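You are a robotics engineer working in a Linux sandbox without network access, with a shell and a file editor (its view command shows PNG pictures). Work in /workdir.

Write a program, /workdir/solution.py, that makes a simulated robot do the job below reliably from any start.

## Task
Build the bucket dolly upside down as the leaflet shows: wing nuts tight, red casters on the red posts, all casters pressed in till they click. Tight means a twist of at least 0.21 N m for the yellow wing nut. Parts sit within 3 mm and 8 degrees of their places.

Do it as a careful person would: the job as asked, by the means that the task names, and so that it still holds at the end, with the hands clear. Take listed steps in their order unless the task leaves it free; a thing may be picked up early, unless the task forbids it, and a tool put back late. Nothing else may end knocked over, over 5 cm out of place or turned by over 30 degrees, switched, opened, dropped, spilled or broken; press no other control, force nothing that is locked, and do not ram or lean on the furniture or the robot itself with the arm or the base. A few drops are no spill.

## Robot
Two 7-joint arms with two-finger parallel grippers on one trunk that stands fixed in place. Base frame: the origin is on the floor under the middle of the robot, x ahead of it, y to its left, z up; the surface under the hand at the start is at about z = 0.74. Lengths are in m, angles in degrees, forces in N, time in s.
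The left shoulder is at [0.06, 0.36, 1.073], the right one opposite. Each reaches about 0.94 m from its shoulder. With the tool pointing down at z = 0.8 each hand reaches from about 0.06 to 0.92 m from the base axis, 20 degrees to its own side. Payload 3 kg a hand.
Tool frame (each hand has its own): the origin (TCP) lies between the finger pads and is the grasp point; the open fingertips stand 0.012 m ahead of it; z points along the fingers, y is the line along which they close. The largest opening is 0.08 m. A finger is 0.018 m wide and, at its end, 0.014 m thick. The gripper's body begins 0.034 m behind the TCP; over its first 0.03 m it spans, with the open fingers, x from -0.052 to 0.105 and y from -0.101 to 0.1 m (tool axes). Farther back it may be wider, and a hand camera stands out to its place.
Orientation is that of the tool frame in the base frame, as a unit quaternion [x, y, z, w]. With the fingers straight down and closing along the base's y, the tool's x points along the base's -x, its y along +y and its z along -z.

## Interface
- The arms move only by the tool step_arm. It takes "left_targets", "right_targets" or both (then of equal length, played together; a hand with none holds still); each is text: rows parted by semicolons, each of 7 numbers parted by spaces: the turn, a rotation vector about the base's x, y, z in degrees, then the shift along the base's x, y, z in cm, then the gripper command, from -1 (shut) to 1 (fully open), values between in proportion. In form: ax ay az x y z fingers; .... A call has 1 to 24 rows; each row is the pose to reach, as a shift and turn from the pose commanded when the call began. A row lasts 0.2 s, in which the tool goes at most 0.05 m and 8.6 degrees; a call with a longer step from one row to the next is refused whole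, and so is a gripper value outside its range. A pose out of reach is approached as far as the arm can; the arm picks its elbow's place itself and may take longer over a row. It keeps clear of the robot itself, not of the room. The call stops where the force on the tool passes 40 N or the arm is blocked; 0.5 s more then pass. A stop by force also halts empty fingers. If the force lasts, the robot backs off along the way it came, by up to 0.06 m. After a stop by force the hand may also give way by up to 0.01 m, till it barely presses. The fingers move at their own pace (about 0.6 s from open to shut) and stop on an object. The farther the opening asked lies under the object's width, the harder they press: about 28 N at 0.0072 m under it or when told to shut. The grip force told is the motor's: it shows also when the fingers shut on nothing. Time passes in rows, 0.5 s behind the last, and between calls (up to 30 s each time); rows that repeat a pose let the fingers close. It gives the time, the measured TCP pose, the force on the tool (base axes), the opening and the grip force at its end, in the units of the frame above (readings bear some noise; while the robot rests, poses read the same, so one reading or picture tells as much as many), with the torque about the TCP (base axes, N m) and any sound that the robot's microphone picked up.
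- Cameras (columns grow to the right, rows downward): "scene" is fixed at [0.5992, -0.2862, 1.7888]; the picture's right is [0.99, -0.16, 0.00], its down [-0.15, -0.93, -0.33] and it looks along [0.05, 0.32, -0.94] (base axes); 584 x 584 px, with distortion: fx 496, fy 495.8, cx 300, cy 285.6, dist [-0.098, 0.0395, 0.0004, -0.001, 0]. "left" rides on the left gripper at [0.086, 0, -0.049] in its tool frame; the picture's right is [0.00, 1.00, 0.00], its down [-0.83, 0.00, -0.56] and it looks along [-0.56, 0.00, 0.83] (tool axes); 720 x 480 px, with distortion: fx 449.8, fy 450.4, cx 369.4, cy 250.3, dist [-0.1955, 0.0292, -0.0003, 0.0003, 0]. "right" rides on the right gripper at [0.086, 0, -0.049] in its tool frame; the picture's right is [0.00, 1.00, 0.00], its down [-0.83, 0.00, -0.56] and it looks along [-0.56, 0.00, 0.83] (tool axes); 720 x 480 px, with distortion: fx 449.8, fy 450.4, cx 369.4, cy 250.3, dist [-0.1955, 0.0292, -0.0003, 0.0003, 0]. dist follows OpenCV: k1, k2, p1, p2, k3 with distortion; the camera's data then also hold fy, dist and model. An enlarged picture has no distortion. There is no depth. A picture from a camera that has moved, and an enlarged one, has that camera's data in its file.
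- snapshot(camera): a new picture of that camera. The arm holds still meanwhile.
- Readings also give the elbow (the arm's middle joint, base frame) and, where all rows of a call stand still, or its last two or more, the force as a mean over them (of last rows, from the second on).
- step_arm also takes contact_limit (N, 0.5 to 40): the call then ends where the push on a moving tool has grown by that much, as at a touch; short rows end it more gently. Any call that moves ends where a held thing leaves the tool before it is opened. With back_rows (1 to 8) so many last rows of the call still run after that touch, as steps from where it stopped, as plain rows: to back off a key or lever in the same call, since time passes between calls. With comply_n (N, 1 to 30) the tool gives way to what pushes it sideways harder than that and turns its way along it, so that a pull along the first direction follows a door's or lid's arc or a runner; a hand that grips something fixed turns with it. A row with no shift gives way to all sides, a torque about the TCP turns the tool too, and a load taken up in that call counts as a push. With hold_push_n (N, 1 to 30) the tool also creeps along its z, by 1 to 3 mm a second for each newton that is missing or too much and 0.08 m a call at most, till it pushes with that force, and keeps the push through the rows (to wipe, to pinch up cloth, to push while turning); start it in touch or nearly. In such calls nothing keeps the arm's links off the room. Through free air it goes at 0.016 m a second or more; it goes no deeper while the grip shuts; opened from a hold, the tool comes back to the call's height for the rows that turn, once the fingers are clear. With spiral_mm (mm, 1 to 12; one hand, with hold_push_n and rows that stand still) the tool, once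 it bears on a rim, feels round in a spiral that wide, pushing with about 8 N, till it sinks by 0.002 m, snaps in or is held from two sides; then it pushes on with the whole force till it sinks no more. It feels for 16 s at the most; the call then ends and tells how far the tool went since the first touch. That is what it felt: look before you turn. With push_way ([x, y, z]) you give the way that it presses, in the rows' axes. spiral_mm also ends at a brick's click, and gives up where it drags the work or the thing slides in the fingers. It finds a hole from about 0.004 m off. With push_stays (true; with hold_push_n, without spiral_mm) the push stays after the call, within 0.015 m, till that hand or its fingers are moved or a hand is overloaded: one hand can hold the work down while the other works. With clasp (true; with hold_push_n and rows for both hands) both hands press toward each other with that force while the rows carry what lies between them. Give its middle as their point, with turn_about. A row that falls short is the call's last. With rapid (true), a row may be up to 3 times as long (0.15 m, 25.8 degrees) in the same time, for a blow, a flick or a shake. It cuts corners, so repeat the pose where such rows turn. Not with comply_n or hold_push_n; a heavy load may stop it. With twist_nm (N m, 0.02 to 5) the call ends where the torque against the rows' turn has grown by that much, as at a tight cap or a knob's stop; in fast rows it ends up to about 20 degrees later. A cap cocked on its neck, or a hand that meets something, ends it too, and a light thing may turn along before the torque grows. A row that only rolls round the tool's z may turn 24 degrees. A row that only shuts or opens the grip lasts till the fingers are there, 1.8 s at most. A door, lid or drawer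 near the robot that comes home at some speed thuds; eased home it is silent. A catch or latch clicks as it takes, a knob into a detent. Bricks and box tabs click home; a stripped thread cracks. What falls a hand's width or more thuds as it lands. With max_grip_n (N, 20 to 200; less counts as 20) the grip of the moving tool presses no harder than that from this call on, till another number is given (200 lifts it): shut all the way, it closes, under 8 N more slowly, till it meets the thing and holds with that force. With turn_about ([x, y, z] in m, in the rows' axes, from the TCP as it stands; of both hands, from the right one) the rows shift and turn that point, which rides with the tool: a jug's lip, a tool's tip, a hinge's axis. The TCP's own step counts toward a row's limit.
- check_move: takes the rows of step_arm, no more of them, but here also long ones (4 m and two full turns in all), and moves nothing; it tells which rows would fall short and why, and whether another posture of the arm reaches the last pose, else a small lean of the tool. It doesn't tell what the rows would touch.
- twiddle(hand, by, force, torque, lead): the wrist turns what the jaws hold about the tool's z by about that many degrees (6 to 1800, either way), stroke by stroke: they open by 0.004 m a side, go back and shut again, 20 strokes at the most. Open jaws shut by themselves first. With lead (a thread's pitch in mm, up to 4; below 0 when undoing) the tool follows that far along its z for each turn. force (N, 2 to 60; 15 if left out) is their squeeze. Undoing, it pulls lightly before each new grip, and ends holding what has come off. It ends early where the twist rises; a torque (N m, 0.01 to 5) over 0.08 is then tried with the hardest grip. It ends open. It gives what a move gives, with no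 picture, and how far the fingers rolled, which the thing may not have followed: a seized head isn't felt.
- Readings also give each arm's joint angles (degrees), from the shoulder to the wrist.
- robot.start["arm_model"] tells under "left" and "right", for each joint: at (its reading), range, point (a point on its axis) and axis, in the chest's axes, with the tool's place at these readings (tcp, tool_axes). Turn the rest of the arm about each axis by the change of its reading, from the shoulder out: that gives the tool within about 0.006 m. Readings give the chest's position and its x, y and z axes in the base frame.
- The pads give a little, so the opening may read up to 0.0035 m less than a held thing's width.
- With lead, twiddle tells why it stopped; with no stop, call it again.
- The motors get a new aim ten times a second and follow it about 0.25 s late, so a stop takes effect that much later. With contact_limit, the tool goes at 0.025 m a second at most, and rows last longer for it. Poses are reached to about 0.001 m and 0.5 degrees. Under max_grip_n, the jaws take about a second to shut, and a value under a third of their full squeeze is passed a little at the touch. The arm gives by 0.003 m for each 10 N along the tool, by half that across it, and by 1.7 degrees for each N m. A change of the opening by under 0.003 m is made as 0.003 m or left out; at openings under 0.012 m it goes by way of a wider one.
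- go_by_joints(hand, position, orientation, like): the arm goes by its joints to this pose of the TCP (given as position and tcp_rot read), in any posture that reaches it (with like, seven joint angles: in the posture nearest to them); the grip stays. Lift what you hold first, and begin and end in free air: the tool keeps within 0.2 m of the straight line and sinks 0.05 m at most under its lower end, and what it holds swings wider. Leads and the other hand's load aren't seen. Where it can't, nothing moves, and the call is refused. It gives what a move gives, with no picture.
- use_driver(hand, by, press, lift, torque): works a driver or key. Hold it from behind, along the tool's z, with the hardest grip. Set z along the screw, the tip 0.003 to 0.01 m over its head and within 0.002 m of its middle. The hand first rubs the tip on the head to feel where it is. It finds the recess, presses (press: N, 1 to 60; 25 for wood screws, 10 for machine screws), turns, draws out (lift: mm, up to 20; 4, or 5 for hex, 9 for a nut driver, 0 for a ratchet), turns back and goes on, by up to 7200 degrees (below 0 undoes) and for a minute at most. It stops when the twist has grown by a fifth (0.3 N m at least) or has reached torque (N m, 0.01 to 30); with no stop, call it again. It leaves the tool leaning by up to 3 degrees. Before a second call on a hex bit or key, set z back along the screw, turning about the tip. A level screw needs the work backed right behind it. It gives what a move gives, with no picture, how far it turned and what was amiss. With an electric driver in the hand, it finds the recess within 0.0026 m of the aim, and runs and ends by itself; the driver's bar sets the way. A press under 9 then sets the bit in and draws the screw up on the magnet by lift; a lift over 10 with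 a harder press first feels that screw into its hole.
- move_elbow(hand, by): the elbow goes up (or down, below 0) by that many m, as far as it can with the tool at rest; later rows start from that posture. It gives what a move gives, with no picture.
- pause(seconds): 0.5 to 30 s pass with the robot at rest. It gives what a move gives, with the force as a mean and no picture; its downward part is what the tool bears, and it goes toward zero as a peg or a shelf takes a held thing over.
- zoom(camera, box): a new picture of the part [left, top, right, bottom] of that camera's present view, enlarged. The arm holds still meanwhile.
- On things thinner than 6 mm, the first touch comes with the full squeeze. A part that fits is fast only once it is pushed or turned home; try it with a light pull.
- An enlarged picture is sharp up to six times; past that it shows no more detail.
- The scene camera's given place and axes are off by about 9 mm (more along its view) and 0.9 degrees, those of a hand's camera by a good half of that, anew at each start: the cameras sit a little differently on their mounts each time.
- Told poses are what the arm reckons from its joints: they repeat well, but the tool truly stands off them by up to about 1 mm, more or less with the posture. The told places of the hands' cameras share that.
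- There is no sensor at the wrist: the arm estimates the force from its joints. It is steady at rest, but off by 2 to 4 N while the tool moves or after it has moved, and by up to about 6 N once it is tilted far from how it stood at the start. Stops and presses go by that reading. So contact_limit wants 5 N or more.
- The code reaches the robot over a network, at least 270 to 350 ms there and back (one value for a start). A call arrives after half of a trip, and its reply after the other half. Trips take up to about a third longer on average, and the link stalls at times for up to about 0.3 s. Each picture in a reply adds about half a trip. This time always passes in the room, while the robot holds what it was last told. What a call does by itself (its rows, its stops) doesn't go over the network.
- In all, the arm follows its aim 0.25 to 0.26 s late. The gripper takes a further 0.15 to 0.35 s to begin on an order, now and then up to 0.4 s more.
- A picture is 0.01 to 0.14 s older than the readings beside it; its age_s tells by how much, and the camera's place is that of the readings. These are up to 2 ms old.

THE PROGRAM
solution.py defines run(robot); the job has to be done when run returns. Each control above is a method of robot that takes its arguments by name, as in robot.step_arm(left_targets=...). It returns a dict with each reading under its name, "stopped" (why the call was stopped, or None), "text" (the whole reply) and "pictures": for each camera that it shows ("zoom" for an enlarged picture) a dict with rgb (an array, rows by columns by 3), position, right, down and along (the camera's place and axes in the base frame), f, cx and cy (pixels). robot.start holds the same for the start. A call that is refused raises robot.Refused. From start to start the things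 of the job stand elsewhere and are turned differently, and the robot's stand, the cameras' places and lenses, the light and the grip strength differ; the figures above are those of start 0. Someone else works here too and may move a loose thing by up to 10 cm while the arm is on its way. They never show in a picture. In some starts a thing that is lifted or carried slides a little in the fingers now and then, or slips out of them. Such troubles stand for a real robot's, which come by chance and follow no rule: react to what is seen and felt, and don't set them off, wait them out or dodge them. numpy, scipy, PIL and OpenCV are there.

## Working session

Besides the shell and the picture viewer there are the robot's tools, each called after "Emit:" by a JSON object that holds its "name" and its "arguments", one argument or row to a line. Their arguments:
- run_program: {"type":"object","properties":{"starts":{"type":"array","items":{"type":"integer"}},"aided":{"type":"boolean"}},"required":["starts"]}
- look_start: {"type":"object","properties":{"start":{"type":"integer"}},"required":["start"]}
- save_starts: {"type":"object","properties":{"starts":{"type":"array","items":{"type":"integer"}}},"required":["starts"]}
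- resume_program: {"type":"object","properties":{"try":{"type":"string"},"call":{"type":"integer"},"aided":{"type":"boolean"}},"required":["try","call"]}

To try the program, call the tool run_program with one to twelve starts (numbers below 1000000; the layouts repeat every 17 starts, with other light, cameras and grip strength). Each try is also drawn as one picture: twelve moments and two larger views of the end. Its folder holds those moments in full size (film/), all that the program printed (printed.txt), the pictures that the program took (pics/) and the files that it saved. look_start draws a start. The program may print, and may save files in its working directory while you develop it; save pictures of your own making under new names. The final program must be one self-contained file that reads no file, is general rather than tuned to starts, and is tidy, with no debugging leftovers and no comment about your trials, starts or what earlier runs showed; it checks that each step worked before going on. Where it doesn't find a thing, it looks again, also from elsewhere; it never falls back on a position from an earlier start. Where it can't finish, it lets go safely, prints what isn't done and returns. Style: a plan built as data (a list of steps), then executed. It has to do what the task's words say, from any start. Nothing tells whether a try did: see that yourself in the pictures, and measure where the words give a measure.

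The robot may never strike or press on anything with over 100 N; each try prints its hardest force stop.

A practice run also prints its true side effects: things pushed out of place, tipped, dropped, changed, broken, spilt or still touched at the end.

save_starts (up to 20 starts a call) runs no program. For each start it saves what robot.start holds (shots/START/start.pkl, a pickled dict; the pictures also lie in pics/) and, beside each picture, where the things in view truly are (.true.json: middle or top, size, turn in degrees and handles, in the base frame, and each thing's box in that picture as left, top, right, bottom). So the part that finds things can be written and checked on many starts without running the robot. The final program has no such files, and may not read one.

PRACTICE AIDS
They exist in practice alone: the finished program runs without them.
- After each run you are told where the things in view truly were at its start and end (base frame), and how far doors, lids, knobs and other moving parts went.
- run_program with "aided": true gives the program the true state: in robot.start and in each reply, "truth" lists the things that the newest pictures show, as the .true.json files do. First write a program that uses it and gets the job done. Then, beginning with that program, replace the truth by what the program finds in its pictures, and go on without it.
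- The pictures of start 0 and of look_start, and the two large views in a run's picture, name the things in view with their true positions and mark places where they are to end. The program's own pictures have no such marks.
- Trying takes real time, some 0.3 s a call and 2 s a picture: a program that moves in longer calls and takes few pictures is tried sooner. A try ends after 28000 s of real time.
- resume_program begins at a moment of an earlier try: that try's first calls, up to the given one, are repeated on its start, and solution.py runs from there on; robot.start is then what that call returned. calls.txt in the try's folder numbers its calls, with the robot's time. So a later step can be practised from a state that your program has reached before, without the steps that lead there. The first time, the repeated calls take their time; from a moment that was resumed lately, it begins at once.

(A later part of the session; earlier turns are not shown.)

Emit:
{"name": "run_program", "arguments": {
  "starts": [239,240,241,242,243,244,245,246,247,248]
}}

```text
start 239: the program ran to its end; ended at 1122 s after 486 calls; force stops 1, the hardest at 40 N; side effects: none; picture: runs/036_start239/film.png
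truly, at the start (base frame, m): dolly base middle [0.686, -0.046, 0.773], turned -92.0 degrees; three-armed brace middle [0.824, 0.21, 0.755], turned -92.0 degrees; white caster socket middle [0.757, 0.338, 0.756], turned 113.0 degrees; white caster socket middle [0.601, 0.267, 0.76], turned -158.0 degrees; white caster socket middle [0.613, 0.168, 0.76], turned -92.0 degrees; white caster socket middle [0.562, 0.335, 0.756], turned -92.0 degrees; white caster socket middle [0.622, 0.338, 0.756], turned 16.0 degrees; yellow wing nut middle [0.726, 0.287, 0.753], turned 0.0 degrees; yellow wing nut middle [0.735, 0.242, 0.753], turned -167.0 degrees; yellow wing nut middle [0.718, 0.164, 0.753], turned -2.0 degrees; grey caster middle [0.603, -0.295, 0.791], turned -93.0 degrees; red caster middle [0.708, -0.38, 0.756], turned -144.0 degrees; grey caster middle [0.731, -0.303, 0.791], turned -93.0 degrees; grey caster middle [0.795, -0.306, 0.791], turned -93.0 degrees; red caster middle [0.858, -0.31, 0.791], turned -93.0 degrees; teal caster tray middle [0.731, -0.3, 0.757], turned -93.0 degrees
truly, at the end (base frame, m): dolly base middle [0.686, -0.069, 0.773], turned -93.0 degrees; three-armed brace middle [0.688, -0.069, 0.787], turned -93.0 degrees; white caster socket middle [0.708, -0.198, 0.798], turned 117.0 degrees; white caster socket middle [0.808, -0.075, 0.798], turned -53.0 degrees; yellow wing nut middle [0.731, -0.071, 0.791], turned -25.0 degrees; yellow wing nut middle [0.647, -0.016, 0.791], turned 169.0 degrees; yellow wing nut middle [0.642, -0.117, 0.791], turned -26.0 degrees; grey caster middle [0.808, -0.086, 0.831], turned -93.0 degrees; red caster middle [0.549, -0.144, 0.831], turned -168.0 degrees; grey caster middle [0.721, 0.047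, 0.831], turned -93.0 degrees; grey caster middle [0.708, -0.209, 0.831], turned -93.0 degrees; red caster middle [0.568, 0.006, 0.831], turned -93.0 degrees
lay the brace over the studs: stopped in row 5 (left hand): the held thing left the tool; the commanded pose is now the measured one
The dolly is built.

start 240: the program ran to its end; ended at 1253 s after 522 calls; force stops 0; side effects: none; picture: runs/036_start240/film.png
truly, at the start (base frame, m): dolly base middle [0.793, -0.103, 0.773], turned -96.0 degrees; three-armed brace middle [0.86, 0.17, 0.755], turned -90.0 degrees; white caster socket middle [0.65, 0.22, 0.76], turned -90.0 degrees; white caster socket middle [0.65, 0.17, 0.76], turned -90.0 degrees; white caster socket middle [0.65, 0.12, 0.76], turned -90.0 degrees; white caster socket middle [0.764, 0.183, 0.76], turned 41.0 degrees; white caster socket middle [0.702, 0.151, 0.76], turned -99.0 degrees; yellow wing nut middle [0.697, 0.286, 0.749], turned 32.0 degrees; yellow wing nut middle [0.793, 0.284, 0.749], turned 134.0 degrees; yellow wing nut middle [0.755, 0.12, 0.753], turned 0.0 degrees; grey caster middle [0.648, -0.345, 0.791], turned -94.0 degrees; red caster middle [0.725, -0.432, 0.757], turned -168.0 degrees; grey caster middle [0.726, -0.362, 0.76], turned 78.0 degrees; grey caster middle [0.841, -0.392, 0.761], turned -110.0 degrees; red caster middle [0.951, -0.325, 0.76], turned 165.0 degrees; grey socket tray middle [0.78, 0.17, 0.748], turned -90.0 degrees
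truly, at the end (base frame, m): dolly base middle [0.734, -0.151, 0.773], turned -101.0 degrees; three-armed brace middle [0.735, -0.151, 0.787], turned -101.0 degrees; white caster socket middle [0.598, -0.204, 0.798], turned 139.0 degrees; yellow wing nut middle [0.778, -0.16, 0.791], turned 116.0 degrees; yellow wing nut middle [0.703, -0.093, 0.791], turned 86.0 degrees; yellow wing nut middle [0.683, -0.192, 0.791], turned 85.0 degrees; grey caster middle [0.785, -0.041, 0.831], turned -101.0 degrees; red caster middle [0.62, -0.044, 0.831], turned 154.0 degrees; grey caster middle [0.727, -0.288, 0.831], turned -146.0 degrees; grey caster middle [0.843, -0.173, 0.831], turned 168.0 degrees; red caster middle [0.596, -0.215, 0.831], turned -102.0 degrees
bring far parts nearer: stopped in row 15 (right hand): the held thing left the tool; the commanded pose is now the measured one
stand the casters in the sockets, red on red: the grey caster doesn't go into its place
The dolly is built.

start 241: the program ran to its end; ended at 1281 s after 546 calls; force stops 1, the hardest at 40 N; side effects: none; picture: runs/036_start241/film.png
truly, at the start (base frame, m): dolly base middle [0.71, -0.149, 0.773], turned 177.0 degrees; three-armed brace middle [0.81, 0.12, 0.755], turned -90.0 degrees; white caster socket middle [0.661, 0.234, 0.756], turned -171.0 degrees; white caster socket middle [0.715, 0.114, 0.76], turned 139.0 degrees; white caster socket middle [0.6, 0.07, 0.76], turned -90.0 degrees; white caster socket middle [0.65, 0.17, 0.76], turned -90.0 degrees; white caster socket middle [0.642, 0.087, 0.76], turned -104.0 degrees; yellow wing nut middle [0.584, 0.132, 0.753], turned 67.0 degrees; yellow wing nut middle [0.727, 0.237,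 0.749], turned -40.0 degrees; yellow wing nut middle [0.705, 0.07, 0.753], turned 0.0 degrees; grey caster middle [0.602, -0.398, 0.791], turned -90.0 degrees; red caster middle [0.811, -0.497, 0.756], turned 116.0 degrees; grey caster middle [0.729, -0.426, 0.76], turned -114.0 degrees; grey caster middle [0.794, -0.398, 0.791], turned -90.0 degrees; red caster middle [0.858, -0.398, 0.791], turned -90.0 degrees; teal caster tray middle [0.73, -0.395, 0.757], turned -90.0 degrees
truly, at the end (base frame, m): dolly base middle [0.724, -0.149, 0.773], turned 173.0 degrees; three-armed brace middle [0.724, -0.15, 0.787], turned 173.0 degrees; white caster socket middle [0.817, -0.038, 0.798], turned -165.0 degrees; white caster socket middle [0.848, -0.193, 0.798], turned 143.0 degrees; white caster socket middle [0.593, -0.162, 0.798], turned -94.0 degrees; white caster socket middle [0.709, -0.27, 0.798], turned -96.0 degrees; white caster socket middle [0.66, -0.018, 0.798], turned -97.0 degrees; yellow wing nut middle [0.718, -0.194, 0.791], turned 45.0 degrees; yellow wing nut middle [0.779, -0.114, 0.791], turned 153.0 degrees; yellow wing nut middle [0.679, -0.101, 0.791], turned -37.0 degrees; grey caster middle [0.846, -0.204, 0.831], turned -97.0 degrees; red caster middle [0.649, -0.02, 0.831], turned -173.0 degrees; grey caster middle [0.582, -0.161, 0.831], turned 173.0 degrees; grey caster middle [0.708, -0.281, 0.831], turned -97.0 degrees; red caster middle [0.826, -0.044, 0.831], turned -37.0 degrees
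set the wing nuts on the studs: the nut isn't where it was
The dolly is built.

start 242: the program ran to its end; ended at 1308 s after 548 calls; force stops 1, the hardest at 40 N; side effects: none; picture: runs/036_start242/film.png
truly, at the start (base frame, m): dolly base middle [0.715, -0.16, 0.773], turned -85.0 degrees; three-armed brace middle [0.81, 0.12, 0.755], turned -90.0 degrees; white caster socket middle [0.649, 0.12, 0.76], turned -43.0 degrees; white caster socket middle [0.612, 0.216, 0.756], turned 35.0 degrees; white caster socket middle [0.6, 0.07, 0.76], turned -90.0 degrees; white caster socket middle [0.664, 0.186, 0.76], turned -10.0 degrees; white caster socket middle [0.71, 0.171, 0.76], turned -52.0 degrees; yellow wing nut middle [0.696, 0.238, 0.749], turned 23.0 degrees; yellow wing nut middle [0.755, 0.234, 0.749], turned -11.0 degrees; yellow wing nut middle [0.705, 0.07, 0.753], turned 0.0 degrees; grey caster middle [0.602, -0.398, 0.791], turned -90.0 degrees; red caster middle [0.666, -0.398, 0.791], turned -90.0 degrees; grey caster middle [0.783, -0.368, 0.76], turned -93.0 degrees; grey caster middle [0.809, -0.432, 0.76], turned -119.0 degrees; red caster middle [0.913, -0.439, 0.756], turned 106.0 degrees; teal caster tray middle [0.73, -0.395, 0.757], turned -90.0 degrees
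truly, at the end (base frame, m): dolly base middle [0.73, -0.165, 0.773], turned -92.0 degrees; three-armed brace middle [0.71, -0.177, 0.787], turned 148.0 degrees; white caster socket middle [0.755, -0.294, 0.798], turned -10.0 degrees; white caster socket middle [0.606, -0.241, 0.798], turned 168.0 degrees; yellow wing nut middle [0.69, -0.114, 0.791], turned -24.0 degrees; yellow wing nut middle [0.775, -0.167, 0.791], turned -6.0 degrees; yellow wing nut middle [0.687, -0.214, 0.791], turned -145.0 degrees; grey caster middle [0.763, -0.049, 0.831], turned -91.0 degrees; red caster middle [0.61, -0.093, 0.831], turned -92.0 degrees; grey caster middle [0.746, -0.289, 0.831], turned 149.0 degrees; grey caster middle [0.841, -0.169, 0.831], turned 178.0 degrees; red caster middle [0.596, -0.246, 0.831], turned -151.0 degrees
lay the brace over the studs: the brace isn't in the fingers as meant
The dolly is built.

start 243: the program ran to its end; ended at 1276 s after 540 calls; force stops 1, the hardest at 40 N; side effects: none; picture: runs/036_start243/film.png
truly, at the start (base frame, m): dolly base middle [0.727, -0.103, 0.773], turned -178.0 degrees; three-armed brace middle [0.807, 0.163, 0.755], turned -91.0 degrees; white caster socket middle [0.598, 0.219, 0.76], turned -91.0 degrees; white caster socket middle [0.753, 0.285, 0.756], turned -122.0 degrees; white caster socket middle [0.596, 0.119, 0.76], turned -91.0 degrees; white caster socket middle [0.669, 0.158, 0.76], turned -128.0 degrees; white caster socket middle [0.601, 0.263, 0.756], turned 96.0 degrees; yellow wing nut middle [0.703, 0.216, 0.753], turned -1.0 degrees; yellow wing nut middle [0.677, 0.287, 0.749], turned 36.0 degrees; yellow wing nut middle [0.701, 0.116, 0.753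], turned -1.0 degrees; grey caster middle [0.602, -0.348, 0.791], turned -90.0 degrees; red caster middle [0.671, -0.428, 0.756], turned 84.0 degrees; grey caster middle [0.818, -0.412, 0.759], turned 59.0 degrees; grey caster middle [0.825, -0.336, 0.76], turned 165.0 degrees; red caster middle [0.904, -0.361, 0.759], turned 176.0 degrees; teal caster tray middle [0.73, -0.345, 0.757], turned -90.0 degrees
truly, at the end (base frame, m): dolly base middle [0.717, -0.102, 0.773], turned 177.0 degrees; three-armed brace middle [0.718, -0.103, 0.787], turned 177.0 degrees; white caster socket middle [0.802, 0.017, 0.798], turned -122.0 degrees; white caster socket middle [0.711, -0.224, 0.798], turned 87.0 degrees; yellow wing nut middle [0.715, -0.147, 0.791], turned 63.0 degrees; yellow wing nut middle [0.769, -0.062, 0.791], turned 1.0 degrees; yellow wing nut middle [0.669, -0.057, 0.791], turned -30.0 degrees; grey caster middle [0.838, -0.146, 0.831], turned -122.0 degrees; red caster middle [0.633, 0.022, 0.831], turned -168.0 degrees; grey caster middle [0.577, -0.127, 0.831], turned -168.0 degrees; grey caster middle [0.701, -0.229, 0.831], turned -153.0 degrees; red caster middle [0.805, 0.027, 0.831], turned 72.0 degrees
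The dolly is built.

start 244: the program ran to its end; ended at 1209 s after 511 calls; force stops 2, the hardest at 40 N; side effects: none; picture: runs/036_start244/film.png
truly, at the start (base frame, m): dolly base middle [0.698, -0.057, 0.773], turned -82.0 degrees; three-armed brace middle [0.81, 0.22, 0.755], turned -90.0 degrees; white caster socket middle [0.73, 0.338, 0.756], turned 32.0 degrees; white caster socket middle [0.673, 0.317, 0.756], turned -164.0 degrees; white caster socket middle [0.6, 0.17, 0.76], turned -90.0 degrees; white caster socket middle [0.558, 0.25, 0.756], turned 46.0 degrees; white caster socket middle [0.561, 0.338, 0.756], turned 4.0 degrees; yellow wing nut middle [0.705, 0.27, 0.753], turned 0.0 degrees; yellow wing nut middle [0.705, 0.22, 0.753], turned 0.0 degrees; yellow wing nut middle [0.705, 0.17, 0.753], turned 0.0 degrees; grey caster middle [0.602, -0.298, 0.791], turned -90.0 degrees; red caster middle [0.666, -0.298, 0.791], turned -90.0 degrees; grey caster middle [0.736, -0.398, 0.756], turned 89.0 degrees; grey caster middle [0.797, -0.316, 0.76], turned 27.0 degrees; red caster middle [0.88, -0.313, 0.766], turned -52.0 degrees; grey socket tray middle [0.73, 0.22, 0.748], turned -90.0 degrees
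truly, at the end (base frame, m): dolly base middle [0.687, -0.092, 0.773], turned -86.0 degrees; three-armed brace middle [0.668, -0.105, 0.787], turned 154.0 degrees; white caster socket middle [0.571, -0.181, 0.798], turned -157.0 degrees; yellow wing nut middle [0.732, -0.089, 0.791], turned -66.0 degrees; yellow wing nut middle [0.641, -0.045, 0.791], turned -37.0 degrees; yellow wing nut middle [0.649, -0.145, 0.791], turned -28.0 degrees; grey caster middle [0.809, -0.094, 0.831], turned -86.0 degrees; red caster middle [0.56, -0.033, 0.831], turned -85.0 degrees; grey caster middle [0.715, -0.222, 0.831], turned -161.0 degrees; grey caster middle [0.695, 0.037, 0.831], turned -177.0 degrees; red caster middle [0.56, -0.181, 0.831], turned -176.0 degrees
The dolly is built.

start 245: the program ran to its end; ended at 1315 s after 548 calls; force stops 1, the hardest at 40 N; side effects: none; picture: runs/036_start245/film.png
truly, at the start (base frame, m): dolly base middle [0.775, -0.044, 0.773], turned 90.0 degrees; three-armed brace middle [0.86, 0.22, 0.755], turned -90.0 degrees; white caster socket middle [0.622, 0.336, 0.756], turned 159.0 degrees; white caster socket middle [0.65, 0.22, 0.76], turned -90.0 degrees; white caster socket middle [0.65, 0.17, 0.76], turned -90.0 degrees; white caster socket middle [0.7, 0.27, 0.76], turned -90.0 degrees; white caster socket middle [0.864, 0.327, 0.756], turned 179.0 degrees; yellow wing nut middle [0.763, 0.333, 0.749], turned -133.0 degrees; yellow wing nut middle [0.687, 0.336, 0.749], turned 60.0 degrees; yellow wing nut middle [0.755, 0.17, 0.753], turned 0.0 degrees; grey caster middle [0.654, -0.295, 0.791], turned -87.0 degrees; red caster middle [0.733, -0.378, 0.756], turned -147.0 degrees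; grey caster middle [0.701, -0.275, 0.776], turned -42.0 degrees; grey caster middle [0.869, -0.271, 0.76], turned -164.0 degrees; red caster middle [0.93, -0.35, 0.768], turned 1.0 degrees; grey socket tray middle [0.78, 0.22, 0.748], turned -90.0 degrees
truly, at the end (base frame, m): dolly base middle [0.702, -0.016, 0.773], turned 79.0 degrees; three-armed brace middle [0.719, -0.033, 0.787], turned -161.0 degrees; white caster socket middle [0.582, 0.006, 0.798], turned 163.0 degrees; white caster socket middle [0.837, 0.039, 0.798], turned -71.0 degrees; white caster socket middle [0.65, -0.137, 0.798], turned -95.0 degrees; white caster socket middle [0.808, -0.118, 0.798], turned -150.0 degrees; yellow wing nut middle [0.734, -0.074, 0.791], turned 169.0 degrees; yellow wing nut middle [0.753, 0.025, 0.791], turned 26.0 degrees; yellow wing nut middle [0.658, -0.008, 0.791], turned -42.0 degrees; grey caster middle [0.699, 0.104, 0.831], turned -86.0 degrees; red caster middle [0.796, -0.118, 0.831], turned -176.0 degrees; grey caster middle [0.655, -0.127, 0.831], turned 64.0 degrees; grey caster middle [0.571, 0.005, 0.831], turned -175.0 degrees; red caster middle [0.827, 0.043, 0.831], turned 155.0 degrees
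draw the base within reach: stopped in row 4 (left hand): the force on the tool passed its limit at 40 N (the readings are from after the stop); the commanded pose is now the measured one
The dolly is built.

start 246: the program ran to its end; ended at 1345 s after 573 calls; force stops 0; side effects: none; picture: runs/036_start246/film.png
truly, at the start (base frame, m): dolly base middle [0.806, 0.064, 0.773], turned -88.0 degrees; three-armed brace middle [0.86, 0.346, 0.755], turned -1.0 degrees; white caster socket middle [0.65, 0.37, 0.76], turned -90.0 degrees; white caster socket middle [0.65, 0.32, 0.76], turned -90.0 degrees; white caster socket middle [0.65, 0.27, 0.76], turned -90.0 degrees; white caster socket middle [0.686, 0.425, 0.756], turned -113.0 degrees; white caster socket middle [0.762, 0.318, 0.76], turned 20.0 degrees; yellow wing nut middle [0.754, 0.392, 0.753], turned -167.0 degrees; yellow wing nut middle [0.741, 0.433, 0.749], turned -57.0 degrees; yellow wing nut middle [0.755, 0.27, 0.753], turned 0.0 degrees; grey caster middle [0.652, -0.198, 0.791], turned -90.0 degrees; red caster middle [0.73, -0.212, 0.766], turned 111.0 degrees; grey caster middle [0.802, -0.267, 0.756], turned 57.0 degrees; grey caster middle [0.844, -0.198, 0.791], turned -90.0 degrees; red caster middle [0.851, -0.125, 0.759], turned -90.0 degrees; teal caster tray middle [0.78, -0.195, 0.757], turned -90.0 degrees
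truly, at the end (base frame, m): dolly base middle [0.729, 0.094, 0.773], turned -91.0 degrees; three-armed brace middle [0.709, 0.107, 0.787], turned 29.0 degrees; white caster socket middle [0.754, -0.035, 0.798], turned -92.0 degrees; white caster socket middle [0.851, 0.091, 0.798], turned -60.0 degrees; yellow wing nut middle [0.774, 0.093, 0.791], turned 170.0 degrees; yellow wing nut middle [0.688, 0.146, 0.791], turned -86.0 degrees; yellow wing nut middle [0.686, 0.045, 0.791], turned -54.0 degrees; grey caster middle [0.754, -0.046, 0.831], turned -92.0 degrees; red caster middle [0.597, 0.01, 0.831], turned -136.0 degrees; grey caster middle [0.75, 0.225, 0.831], turned 164.0 degrees; grey caster middle [0.84, 0.092, 0.831], turned 179.0 degrees; red caster middle [0.599, 0.171, 0.831], turned -150.0 degrees
stand the casters in the sockets, red on red: stopped in row 5 (right hand): the held thing left the tool; the commanded pose is now the measured one
The dolly is built.

start 247: the program ran to its end; ended at 1398 s after 593 calls; force stops 1, the hardest at 40 N; side effects: none; picture: runs/036_start247/film.png
truly, at the start (base frame, m): dolly base middle [0.765, -0.087, 0.773], turned -92.0 degrees; three-armed brace middle [0.81, 0.17, 0.755], turned -90.0 degrees; white caster socket middle [0.586, 0.242, 0.76], turned -176.0 degrees; white caster socket middle [0.651, 0.287, 0.756], turned 57.0 degrees; white caster socket middle [0.6, 0.12, 0.76], turned -90.0 degrees; white caster socket middle [0.774, 0.284, 0.756], turned 160.0 degrees; white caster socket middle [0.633, 0.18, 0.76], turned 34.0 degrees; yellow wing nut middle [0.679, 0.219, 0.753], turned -86.0 degrees; yellow wing nut middle [0.698, 0.18, 0.753],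 turned 2.0 degrees; yellow wing nut middle [0.705, 0.12, 0.753], turned 0.0 degrees; grey caster middle [0.602, -0.348, 0.791], turned -90.0 degrees; red caster middle [0.669, -0.423, 0.755], turned -117.0 degrees; grey caster middle [0.774, -0.356, 0.759], turned 16.0 degrees; grey caster middle [0.863, -0.411, 0.763], turned 70.0 degrees; red caster middle [0.881, -0.316, 0.766], turned 38.0 degrees; teal caster tray middle [0.73, -0.345, 0.757], turned -90.0 degrees
truly, at the end (base frame, m): dolly base middle [0.718, -0.102, 0.773], turned -96.0 degrees; three-armed brace middle [0.72, -0.103, 0.787], turned -96.0 degrees; white caster socket middle [0.76, 0.022, 0.798], turned 54.0 degrees; white caster socket middle [0.84, -0.114, 0.798], turned 146.0 degrees; yellow wing nut middle [0.763, -0.107, 0.791], turned 32.0 degrees; yellow wing nut middle [0.682, -0.048, 0.791], turned -31.0 degrees; yellow wing nut middle [0.671, -0.148, 0.791], turned -27.0 degrees; grey caster middle [0.759, 0.012, 0.831], turned -94.0 degrees; red caster middle [0.58, -0.176, 0.831], turned -140.0 degrees; grey caster middle [0.829, -0.114, 0.831], turned 174.0 degrees; grey caster middle [0.723, -0.232, 0.831], turned 174.0 degrees; red caster middle [0.595, -0.007, 0.831], turned 160.0 degrees
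stand the casters in the sockets, red on red: stopped in row 1 (right hand): the held thing left the tool; the commanded pose is now the measured one
The dolly is built.

start 248: the program ran to its end; ended at 1382 s after 576 calls; force stops 1, the hardest at 40 N; side effects: none; picture: runs/036_start248/film.png
truly, at the start (base frame, m): dolly base middle [0.739, -0.143, 0.773], turned -90.0 degrees; three-armed brace middle [0.81, 0.12, 0.755], turned -90.0 degrees; white caster socket middle [0.787, 0.234, 0.756], turned -116.0 degrees; white caster socket middle [0.6, 0.12, 0.76], turned -90.0 degrees; white caster socket middle [0.6, 0.07, 0.76], turned -90.0 degrees; white caster socket middle [0.683, 0.185, 0.76], turned -53.0 degrees; white caster socket middle [0.583, 0.215, 0.756], turned 116.0 degrees; yellow wing nut middle [0.684, 0.238, 0.749], turned -140.0 degrees; yellow wing nut middle [0.705, 0.12, 0.753], turned 0.0 degrees; yellow wing nut middle [0.705, 0.07, 0.753], turned 0.0 degrees; grey caster middle [0.602, -0.398, 0.791], turned -90.0 degrees; red caster middle [0.665, -0.434, 0.76], turned -135.0 degrees; grey caster middle [0.811, -0.48, 0.756], turned -102.0 degrees; grey caster middle [0.815, -0.364, 0.763], turned 160.0 degrees; red caster middle [0.918, -0.422, 0.758], turned -136.0 degrees; teal caster tray middle [0.73, -0.395, 0.757], turned -90.0 degrees
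truly, at the end (base frame, m): dolly base middle [0.715, -0.147, 0.773], turned -95.0 degrees; three-armed brace middle [0.693, -0.157, 0.787], turned 144.0 degrees; white caster socket middle [0.731, -0.278, 0.798], turned -125.0 degrees; yellow wing nut middle [0.668, -0.194, 0.791], turned -104.0 degrees; yellow wing nut middle [0.678, -0.094, 0.791], turned -119.0 degrees; yellow wing nut middle [0.76, -0.152, 0.791], turned -35.0 degrees; grey caster middle [0.754, -0.033, 0.831], turned -95.0 degrees; red caster middle [0.576, -0.22, 0.831], turned -154.0 degrees; grey caster middle [0.72, -0.277, 0.831], turned 175.0 degrees; grey caster middle [0.825, -0.161, 0.831], turned -170.0 degrees; red caster middle [0.59, -0.056, 0.831], turned 175.0 degrees
set the wing nuts on the studs: the nut isn't where it was
drop the sockets into the posts: the socket isn't in the fingers as meant
The dolly is built.
```

```bash
cd /workdir && cp solution.py dev/solution_036.py && cp -r src dev/src_036 && cat dev/ends.py | head -40; ls runs/036_start239; ls runs/036_start239/film
```

```text
import sys, glob, cv2, numpy as np, os
tiles=[]
for r in sys.argv[1:]:
    ps=sorted(p for p in glob.glob(f"runs/{r}/pics/*.png")+glob.glob(f"runs/{r}/pics/*.jpg") if 'zoom' in p)
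    ps.sort(key=lambda p:int(os.path.basename(p).split('_')[0]))
    im=cv2.imread(ps[-3]); im=cv2.resize(im,(430,430),interpolation=cv2.INTER_AREA)
    cv2.putText(im,r[-8:],(5,20),0,0.7,(0,0,0),4); cv2.putText(im,r[-8:],(5,20),0,0.7,(255,255,255),1); tiles.append(im)
c=3 if len(tiles)<=9 else 4
while len(tiles)%c: tiles.append(np.zeros_like(tiles[0]))
cv2.imwrite("dev/v.png",np.vstack([np.hstack(tiles[i:i+c]) for i in range(0,len(tiles),c)]))
calls.txt
film
film.png
pics
printed.txt
solution.py
00_0s.png
01_41s.png
02_97s.png
03_142s.png
04_209s.png
05_294s.png
06_367s.png
07_507s.png
08_706s.png
09_876s.png
10_1026s.png
11_1122s.png
```

View /workdir/runs/036_start245/film.png

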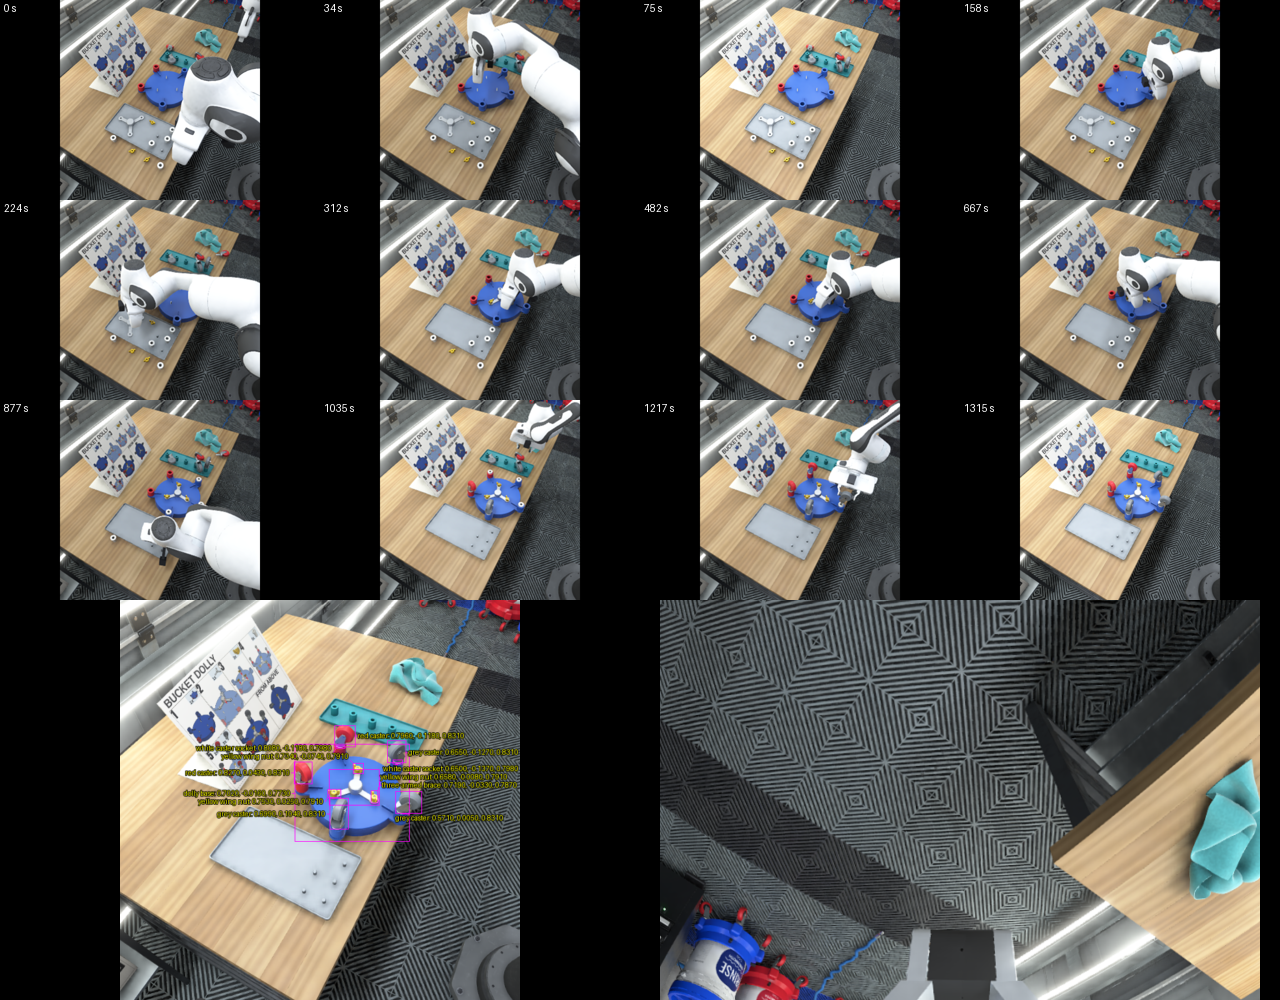

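```bash
cd /workdir && OMP_NUM_THREADS=1 python dev/ends.py $(for s in 239 240 241 242 243 244 245 246 247 248; do echo 036_start$s; done) && head -5 runs/036_start245/calls.txt | cut -c1-300; for s in 239 241 242 243 244 245 247 248; do echo == $s; grep -n -i "40 N\|limit" runs/036_start$s/calls.txt | cut -c1-200 | grep -v contact_limit | head; done
```

```text
1 2.2 s go_by_joints
2 5.5 s step_arm
3 8.1 s go_by_joints
4 12.1 s step_arm
5 12.4 s snapshot
== 239
== 241
== 242
== 243
== 244
== 245
== 247
== 248
```

View /workdir/dev/v.png

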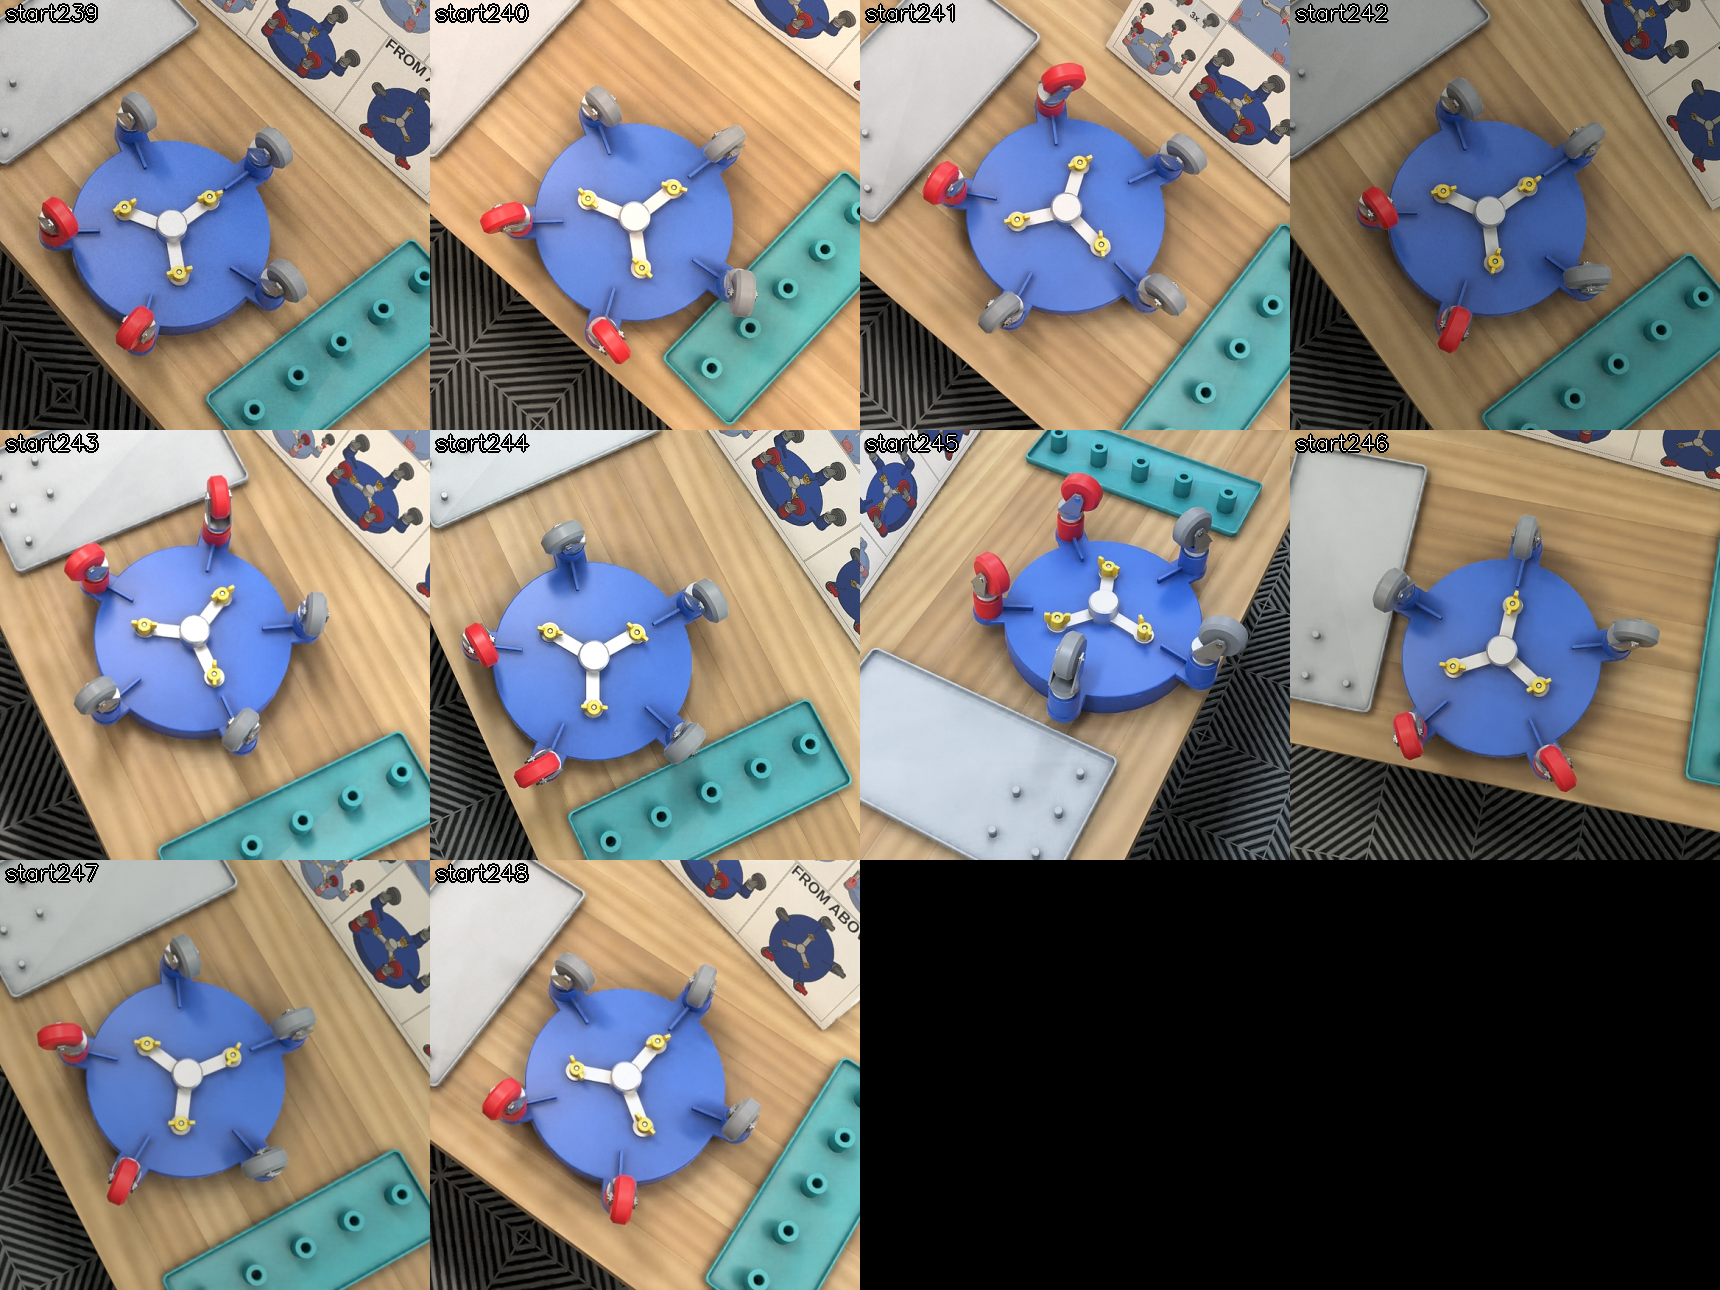

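```bash
cd /workdir && sed -n 28,90p runs/036_start245/calls.txt | tr '\n' ';' ; echo; ls runs/036_start245/pics | grep -v json | head -50 | tr '\n' ' '; cat dev/build.sh; cat src/g_arm.py | sed -n 1,221p
```

```text
28 75.0 s snapshot;29 75.5 s zoom;30 76.1 s zoom;31 76.6 s zoom;32 109.2 s go_by_joints;33 111.7 s step_arm;34 112.1 s snapshot;35 116.9 s step_arm;36 119.2 s step_arm;37 120.6 s step_arm;38 122.5 s step_arm;39 129.0 s step_arm;40 129.3 s snapshot;41 132.9 s step_arm;42 133.9 s step_arm;43 135.3 s step_arm;44 137.9 s step_arm;45 138.3 s snapshot;46 142.6 s step_arm;47 147.8 s go_by_joints;48 150.5 s go_by_joints;49 153.8 s step_arm;50 154.2 s snapshot;51 157.6 s step_arm;52 160.7 s step_arm;53 162.6 s step_arm;54 164.1 s step_arm;55 165.8 s step_arm;56 167.8 s step_arm;57 173.0 s step_arm;58 173.4 s snapshot;59 174.5 s zoom;60 175.1 s zoom;61 175.6 s zoom;62 185.5 s go_by_joints;63 189.6 s step_arm;64 189.9 s snapshot;65 194.4 s step_arm;66 197.1 s step_arm;67 199.1 s step_arm;68 203.9 s step_arm;69 205.4 s step_arm;70 207.0 s step_arm;71 211.2 s step_arm;72 211.6 s snapshot;73 217.6 s step_arm;74 220.2 s go_by_joints;75 224.3 s step_arm;76 224.7 s snapshot;77 228.0 s step_arm;78 230.3 s step_arm;79 232.2 s step_arm;80 234.1 s step_arm;81 238.0 s step_arm;82 238.3 s snapshot;83 248.7 s step_arm;84 250.6 s step_arm;85 252.0 s step_arm;86 253.9 s step_arm;87 254.3 s snapshot;88 262.0 s step_arm;89 262.4 s snapshot;90 265.3 s step_arm;
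000_left.png 000_right.png 000_scene.png 007_scene.png 011_left.png 014_left.png 016_left.png 019_left.png 026_right.png 029_right.png 031_right.png 034_right.png 038_scene.png 039_zoom.png 040_zoom.png 041_zoom.png 045_right.png 053_right.png 059_right.png 065_left.png 075_scene.png 076_zoom.png 077_zoom.png 078_zoom.png 082_right.png 092_right.png 097_left.png 104_left.png 110_left.png 112_left.png 119_left.png 126_left.png 128_left.png 135_left.png 141_left.png 143_left.png 150_left.png 158_left.png 160_left.png 173_left.png 183_left.png 193_left.png 202_left.png 212_left.png 223_left.png 225_left.png 237_left.png 247_left.png 257_left.png 266_left.png #!/bin/bash
# usage: build.sh [RESUME state] [STOP step prefix] [max troubles] [verbose]
cd /workdir; (cat src/[a-j]_*.py; echo; echo "RESUME, STOP, MAX_TROUBLES, VERBOSE = '$1', '$2', ${3:-4}, ${4:-0}"; echo "SKIP = [k for k in '$SKIP'.split(',') if k]"; cat dev/wrap.py) > solution.py; OMP_NUM_THREADS=1 python -c "import solution" && echo built

# ---------------------------------------------------------------- the arms

class Trouble(Exception):
    """Something went wrong that another attempt may mend."""


CAMERA_IN_TOOL = pose(np.array([Y, unit([-0.8273, 0, -0.5619]), unit([-0.5619, 0, 0.8273])]).T, (0.086, 0, -0.0488))
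UPPER_ARM, FOREARM, FOREARM_KINK, WRIST_OFFSET, WRIST_TO_TOOL = 0.3266, 0.3928, np.radians(12.1), 0.088, 0.207
TWIST_MIDDLE, TWIST_RANGE = -45.0, 158.0
READY_JOINTS, PARKED_JOINTS = (0, 14, 0, 108, 0, 58, -45), (-25, -33, -23, 147, -14, 65, 11)
WIDEST = 0.08
ROW_SHIFT, ROW_TURN, ROW_ROLL, MOST_ROWS = 0.045, 8.0, 22.6, 21

FINGER = Shape([prism([(0, -34), (27, -34), (27, -24), (14, 12), (0, 12)], -9.5, 9.5, "grey", pose(np.array([Y, Z, X]).T))], 10)

Posture = namedtuple("Posture", "wrist forearm hinge slack bend twist")


def pointing(yaw, lean=(0.0, 0.0)):
    """The tool turned by yaw about the vertical, then leant by so many degrees toward x and y."""
    return turn((lean[1], -lean[0], 0), 1) @ turn(Z, yaw) @ DOWN


def yaw_and_lean(tool):
    z = tool[:3, 2]
    return heading(aligning(z, -Z) @ -tool[:3, 0]), unit(z[:2]) * angle_between(z, -Z)


def straight(start, goal, stride=ROW_SHIFT):
    """Poses a row apart that lead from start to goal."""
    count = int(np.ceil(max(length(goal[:3, 3] - start[:3, 3]) / stride, turn_between(start, goal) / ROW_TURN, 1)))
    return [blend(start, goal, (k + 1) / count) for k in range(count)]


def near(a, b, distance, degrees):
    return length(a[:3, 3] - b[:3, 3]) < distance and turn_between(a, b) < degrees


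class Camera:
    def __init__(self, name, shake):
        self.name, self.shake = name, shake
        self.mount, self.cast = np.eye(4), np.zeros(2)

    def take(self, robot, box=None):
        if box is None:
            return View(robot.snapshot(camera=self.name)["pictures"][self.name], self)
        return View(robot.zoom(camera=self.name, box=[int(v) for v in box])["pictures"]["zoom"], self)


class Arm:
    def __init__(self, robot, name):
        self.robot, self.name = robot, name
        self.side = 1 if name == "left" else -1
        self.shoulder = np.array([0.06, 0.36 * self.side, 1.073])
        self.parking = pose(pointing(50 * self.side), (0.3, 0.65 * self.side, 1.08))
        self.ready = pose(pointing(TWIST_MIDDLE * self.side), (0.68, 0.36 * self.side, 1.03))
        self.camera = Camera(name, ARM_ERROR)
        self.snaps, self.opening, self.fell_short = 0, WIDEST, False
        self.note(robot.start)

    def note(self, reply):
        self.pose = pose(Rotation.from_quat(reply[self.name + "_tcp_rot"]).as_matrix(), reply[self.name + "_position"])
        self.measured = self.pose
        self.width = reply[self.name + "_width"]
        self.squeeze = reply[self.name + "_gripper_force"]
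        self.force = np.array(reply[self.name + "_ft_force"])
        self.joints = np.array(reply[self.name + "_joint angles"])
        self.snaps += any(sound in str(reply.get("heard", "")) for sound in ("snap", "click"))

    def posture(self, tools, swivel=0.0):
        """With the elbow up or swivelled aside: the wrist's place and axes, the reach to spare, the wrist's bend and twist."""
        x, z = tools[..., :3, 0], tools[..., :3, 2]
        flange = tools[..., :3, 3] - WRIST_TO_TOOL * z
        forearm = unit(flange - self.shoulder)
        for _ in range(5):
            ahead = unit(forearm - np.sum(forearm * z, axis=-1, keepdims=True) * z)
            wrist = flange - WRIST_OFFSET * ahead
            span = np.linalg.norm(wrist - self.shoulder, axis=-1, keepdims=True)
            along = (wrist - self.shoulder) / span
            cosine = (FOREARM ** 2 + span ** 2 - UPPER_ARM ** 2) / (2 * FOREARM * span)
            dip = np.arccos(np.clip(cosine, -1, 1)) + FOREARM_KINK
            up = unit(Z - along[..., 2:] * along)
            if swivel:
                up = np.cos(swivel) * up + np.sin(swivel) * np.cross(along, up)
            forearm = np.cos(dip) * along - np.sin(dip) * up
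        bend = np.degrees(np.arcsin(np.clip(np.sum(forearm * ahead, axis=-1), -1, 1)))
        outward = np.sum(ahead * unit((flange - self.shoulder) * (1, 1, 0)), axis=-1)
        twist = self.side * np.degrees(np.arctan2(np.sum(np.cross(ahead, x) * z, axis=-1), -np.sum(ahead * x, axis=-1)))
        return Posture(wrist, forearm, np.cross(ahead, z), UPPER_ARM + FOREARM - span[..., 0],
                       np.where(outward > -0.2, bend, -bend), wrapped(twist - TWIST_MIDDLE))

    def reaches(self, tools, spare=0.0):
        posture = self.posture(tools)
        return ((posture.slack > (3 + spare) * MM) & (posture.bend > 10 + 2 * spare)
                & (np.abs(posture.twist) < TWIST_RANGE - 2 * spare))

    def inward(self, point):
        return unit((self.shoulder - point) * (1, 1, 0))

    def raised(self, tool, height):
        """The tool at that height or above, drawn in as far as the reach demands."""
        if height <= tool[2, 3]:
            return tool
        tool = shift(z=height - tool[2, 3]) @ tool
        return shift(*max(0.0, 1.2 * (4 * MM - self.posture(tool).slack)) * self.inward(tool[:3, 3])) @ tool

    def fingers(self):
        """The fingers as shapes that hide things from the camera."""
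        return [(FINGER, self.pose @ spin(Z, angle) @ shift(y=self.width / 2)) for angle in (0, 180)]

    @staticmethod
    def rows_text(steps):
        return "; ".join(" ".join(f"{v:.4f}" for v in (*rotation, *(100 * np.asarray(move)), 2 * opening / WIDEST - 1))
                         for rotation, move, opening in steps)

    def steps_to(self, poses):
        return [(Rotation.from_matrix(p[:3, :3] @ self.pose[:3, :3].T).as_rotvec(degrees=True),
                 p[:3, 3] - self.pose[:3, 3], self.opening) for p in poses]

    def play(self, steps, **options):
        """Runs rows of (turn, shift, opening); tells whether a limit that was asked for ended them."""
        rotation, move, opening = steps[-1]
        aim = pose(turn(rotation, 1) @ self.pose[:3, :3], self.pose[:3, 3] + move)
        reply = self.robot.step_arm(**{self.name + "_targets": self.rows_text(steps)}, **options)
        self.note(reply)
        self.opening = opening
        stopped = reply["stopped"] or ""
        if "out of reach" in reply["text"]:
            self.fell_short = True
            raise Trouble(f"the {self.name} arm fell short")
        if stopped and not any(words in stopped for words in ("asked", "it sank")) and "twist_nm" not in options:
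            raise Trouble(stopped)
        if not stopped and "hold_push_n" not in options and near(self.pose, aim, 2.5 * MM, 2):
            self.pose = aim
        return bool(stopped)

    def follow(self, poses):
        """Goes along the poses through free air, and makes sure that it got there."""
        for part in np.array_split(np.array(poses), int(np.ceil(len(poses) / MOST_ROWS))):
            rows = [row for a, b in zip([self.pose, *part], part) for row in ([b] if near(a, b, 0.0495, 8.5) else straight(a, b))]
            if len(rows) > MOST_ROWS + 3:
                self.follow(rows)
            else:
                self.play(self.steps_to(rows))
            if not near(self.pose, part[-1], 0.012, 5):
                self.fell_short = True
                raise Trouble(f"the {self.name} hand was held up")

    def home_in(self, goal):
        """Makes up for what the last move missed."""
        self.pose = self.measured
        if not near(self.pose, goal, 0.5 * MM, 0.5):
            self.go(goal)

    def go(self, goal, stride=ROW_SHIFT):
        if goal is not self.pose:
            self.follow(straight(self.pose, goal, stride))

    def go_by_joints(self, goal, like=None):
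        options = {} if like is None else {"like": [float(angle) for angle in like]}
        self.note(self.robot.go_by_joints(hand=self.name, position=goal[:3, 3].tolist(),
                                          orientation=Rotation.from_matrix(goal[:3, :3]).as_quat().tolist(), **options))

    def unfold(self):
        """Brings the arm into its usual posture; rows that start with the shoulder leaning back may flip it."""
        for _ in range(5):
            with contextlib.suppress(Trouble):
                self.go(self.raised(self.pose, TABLE + 0.26))
                break
        if self.pose[2, 3] < TABLE + 0.2:
            raise Trouble(f"the {self.name} hand doesn't get up")
        self.fell_short = False
        self.go_by_joints(self.ready, READY_JOINTS)

    def feel(self, goal, limit=8.0):
        """Goes to the goal until it meets something; tells how far short it stayed."""
        for _ in range(5):
            before = length(goal[:3, 3] - self.pose[:3, 3])
            if not self.play(self.steps_to(straight(self.pose, goal, max(0.005, before / MOST_ROWS))), contact_limit=limit):
                return 0.0
            left = length(goal[:3, 3] - self.pose[:3, 3])
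            if left < 1.2 * MM or before - left < 1.5 * MM:
                break
        return left

    def grip(self, opening):
        self.play([(np.zeros(3), np.zeros(3), float(np.clip(opening, 0, WIDEST)))])

    @staticmethod
    def roll_steps(start, end, opening, rise=(0.0, 0.0), rate=ROW_ROLL):
        """Rows that turn the upright tool from one angle and height to another."""
        shares = np.linspace(0, 1, int(np.ceil(abs(end - start) / rate + 1e-6)) + 1)[1:]
        return [((start + k * (end - start)) * Z, (rise[0] + k * (rise[1] - rise[0])) * Z, opening) for k in shares]

    def look(self):
        view = self.camera.take(self.robot)
        self.pose = view.told @ inverse(CAMERA_IN_TOOL)
        return view

    def facing(self, point, distance, yaw, lean=(0.0, 0.0)):
        """The tool pose at which the hand's camera looks at the point from that far."""
        rotation = pointing(yaw, lean)
        return pose(rotation, point - rotation @ (distance * CAMERA_IN_TOOL[:3, 2] + CAMERA_IN_TOOL[:3, 3]))

    def swings(self, start, goal):
        """Ways from start to goal for which the arm's joints suffice: direct or drawn in, either way round."""
        (yaw, lean), (last_yaw, last_lean) = yaw_and_lean(start), yaw_and_lean(goal)
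        short = wrapped(last_yaw - yaw)
        for swing, drawn_in in itertools.product((short, short - np.copysign(360, short)), (0, 0.03, 0.06, 0.15)):
            way = goal[:3, 3] - start[:3, 3]
            count = int(np.ceil(max((length(way) + 2 * drawn_in) / ROW_SHIFT,
                                    np.hypot(swing, length(last_lean - lean)) / ROW_TURN, 1)))
            poses = []
            for share in np.linspace(0, 1, count + 1):
                at, bulge = start[:3, 3] + share * way, np.sin(np.pi * share)
                at = at + drawn_in * bulge * self.inward(at)
                leaning = (lean + share * (last_lean - lean)) * (1 - bulge * min(drawn_in / 0.1, 1))
                poses.append(pose(pointing(yaw + share * swing, leaning), at))
            if count == 1 or self.reaches(np.array(poses[1:-1]), -2).all():
                yield np.array(poses)
```

```bash
cd /workdir && cat > solution.py <<'EOF'
def run(robot):
    print(robot.start["text"][:1500])
    robot.snapshot(camera="left")
    robot.snapshot(camera="scene")
EOF
```

```text
(no output)
```

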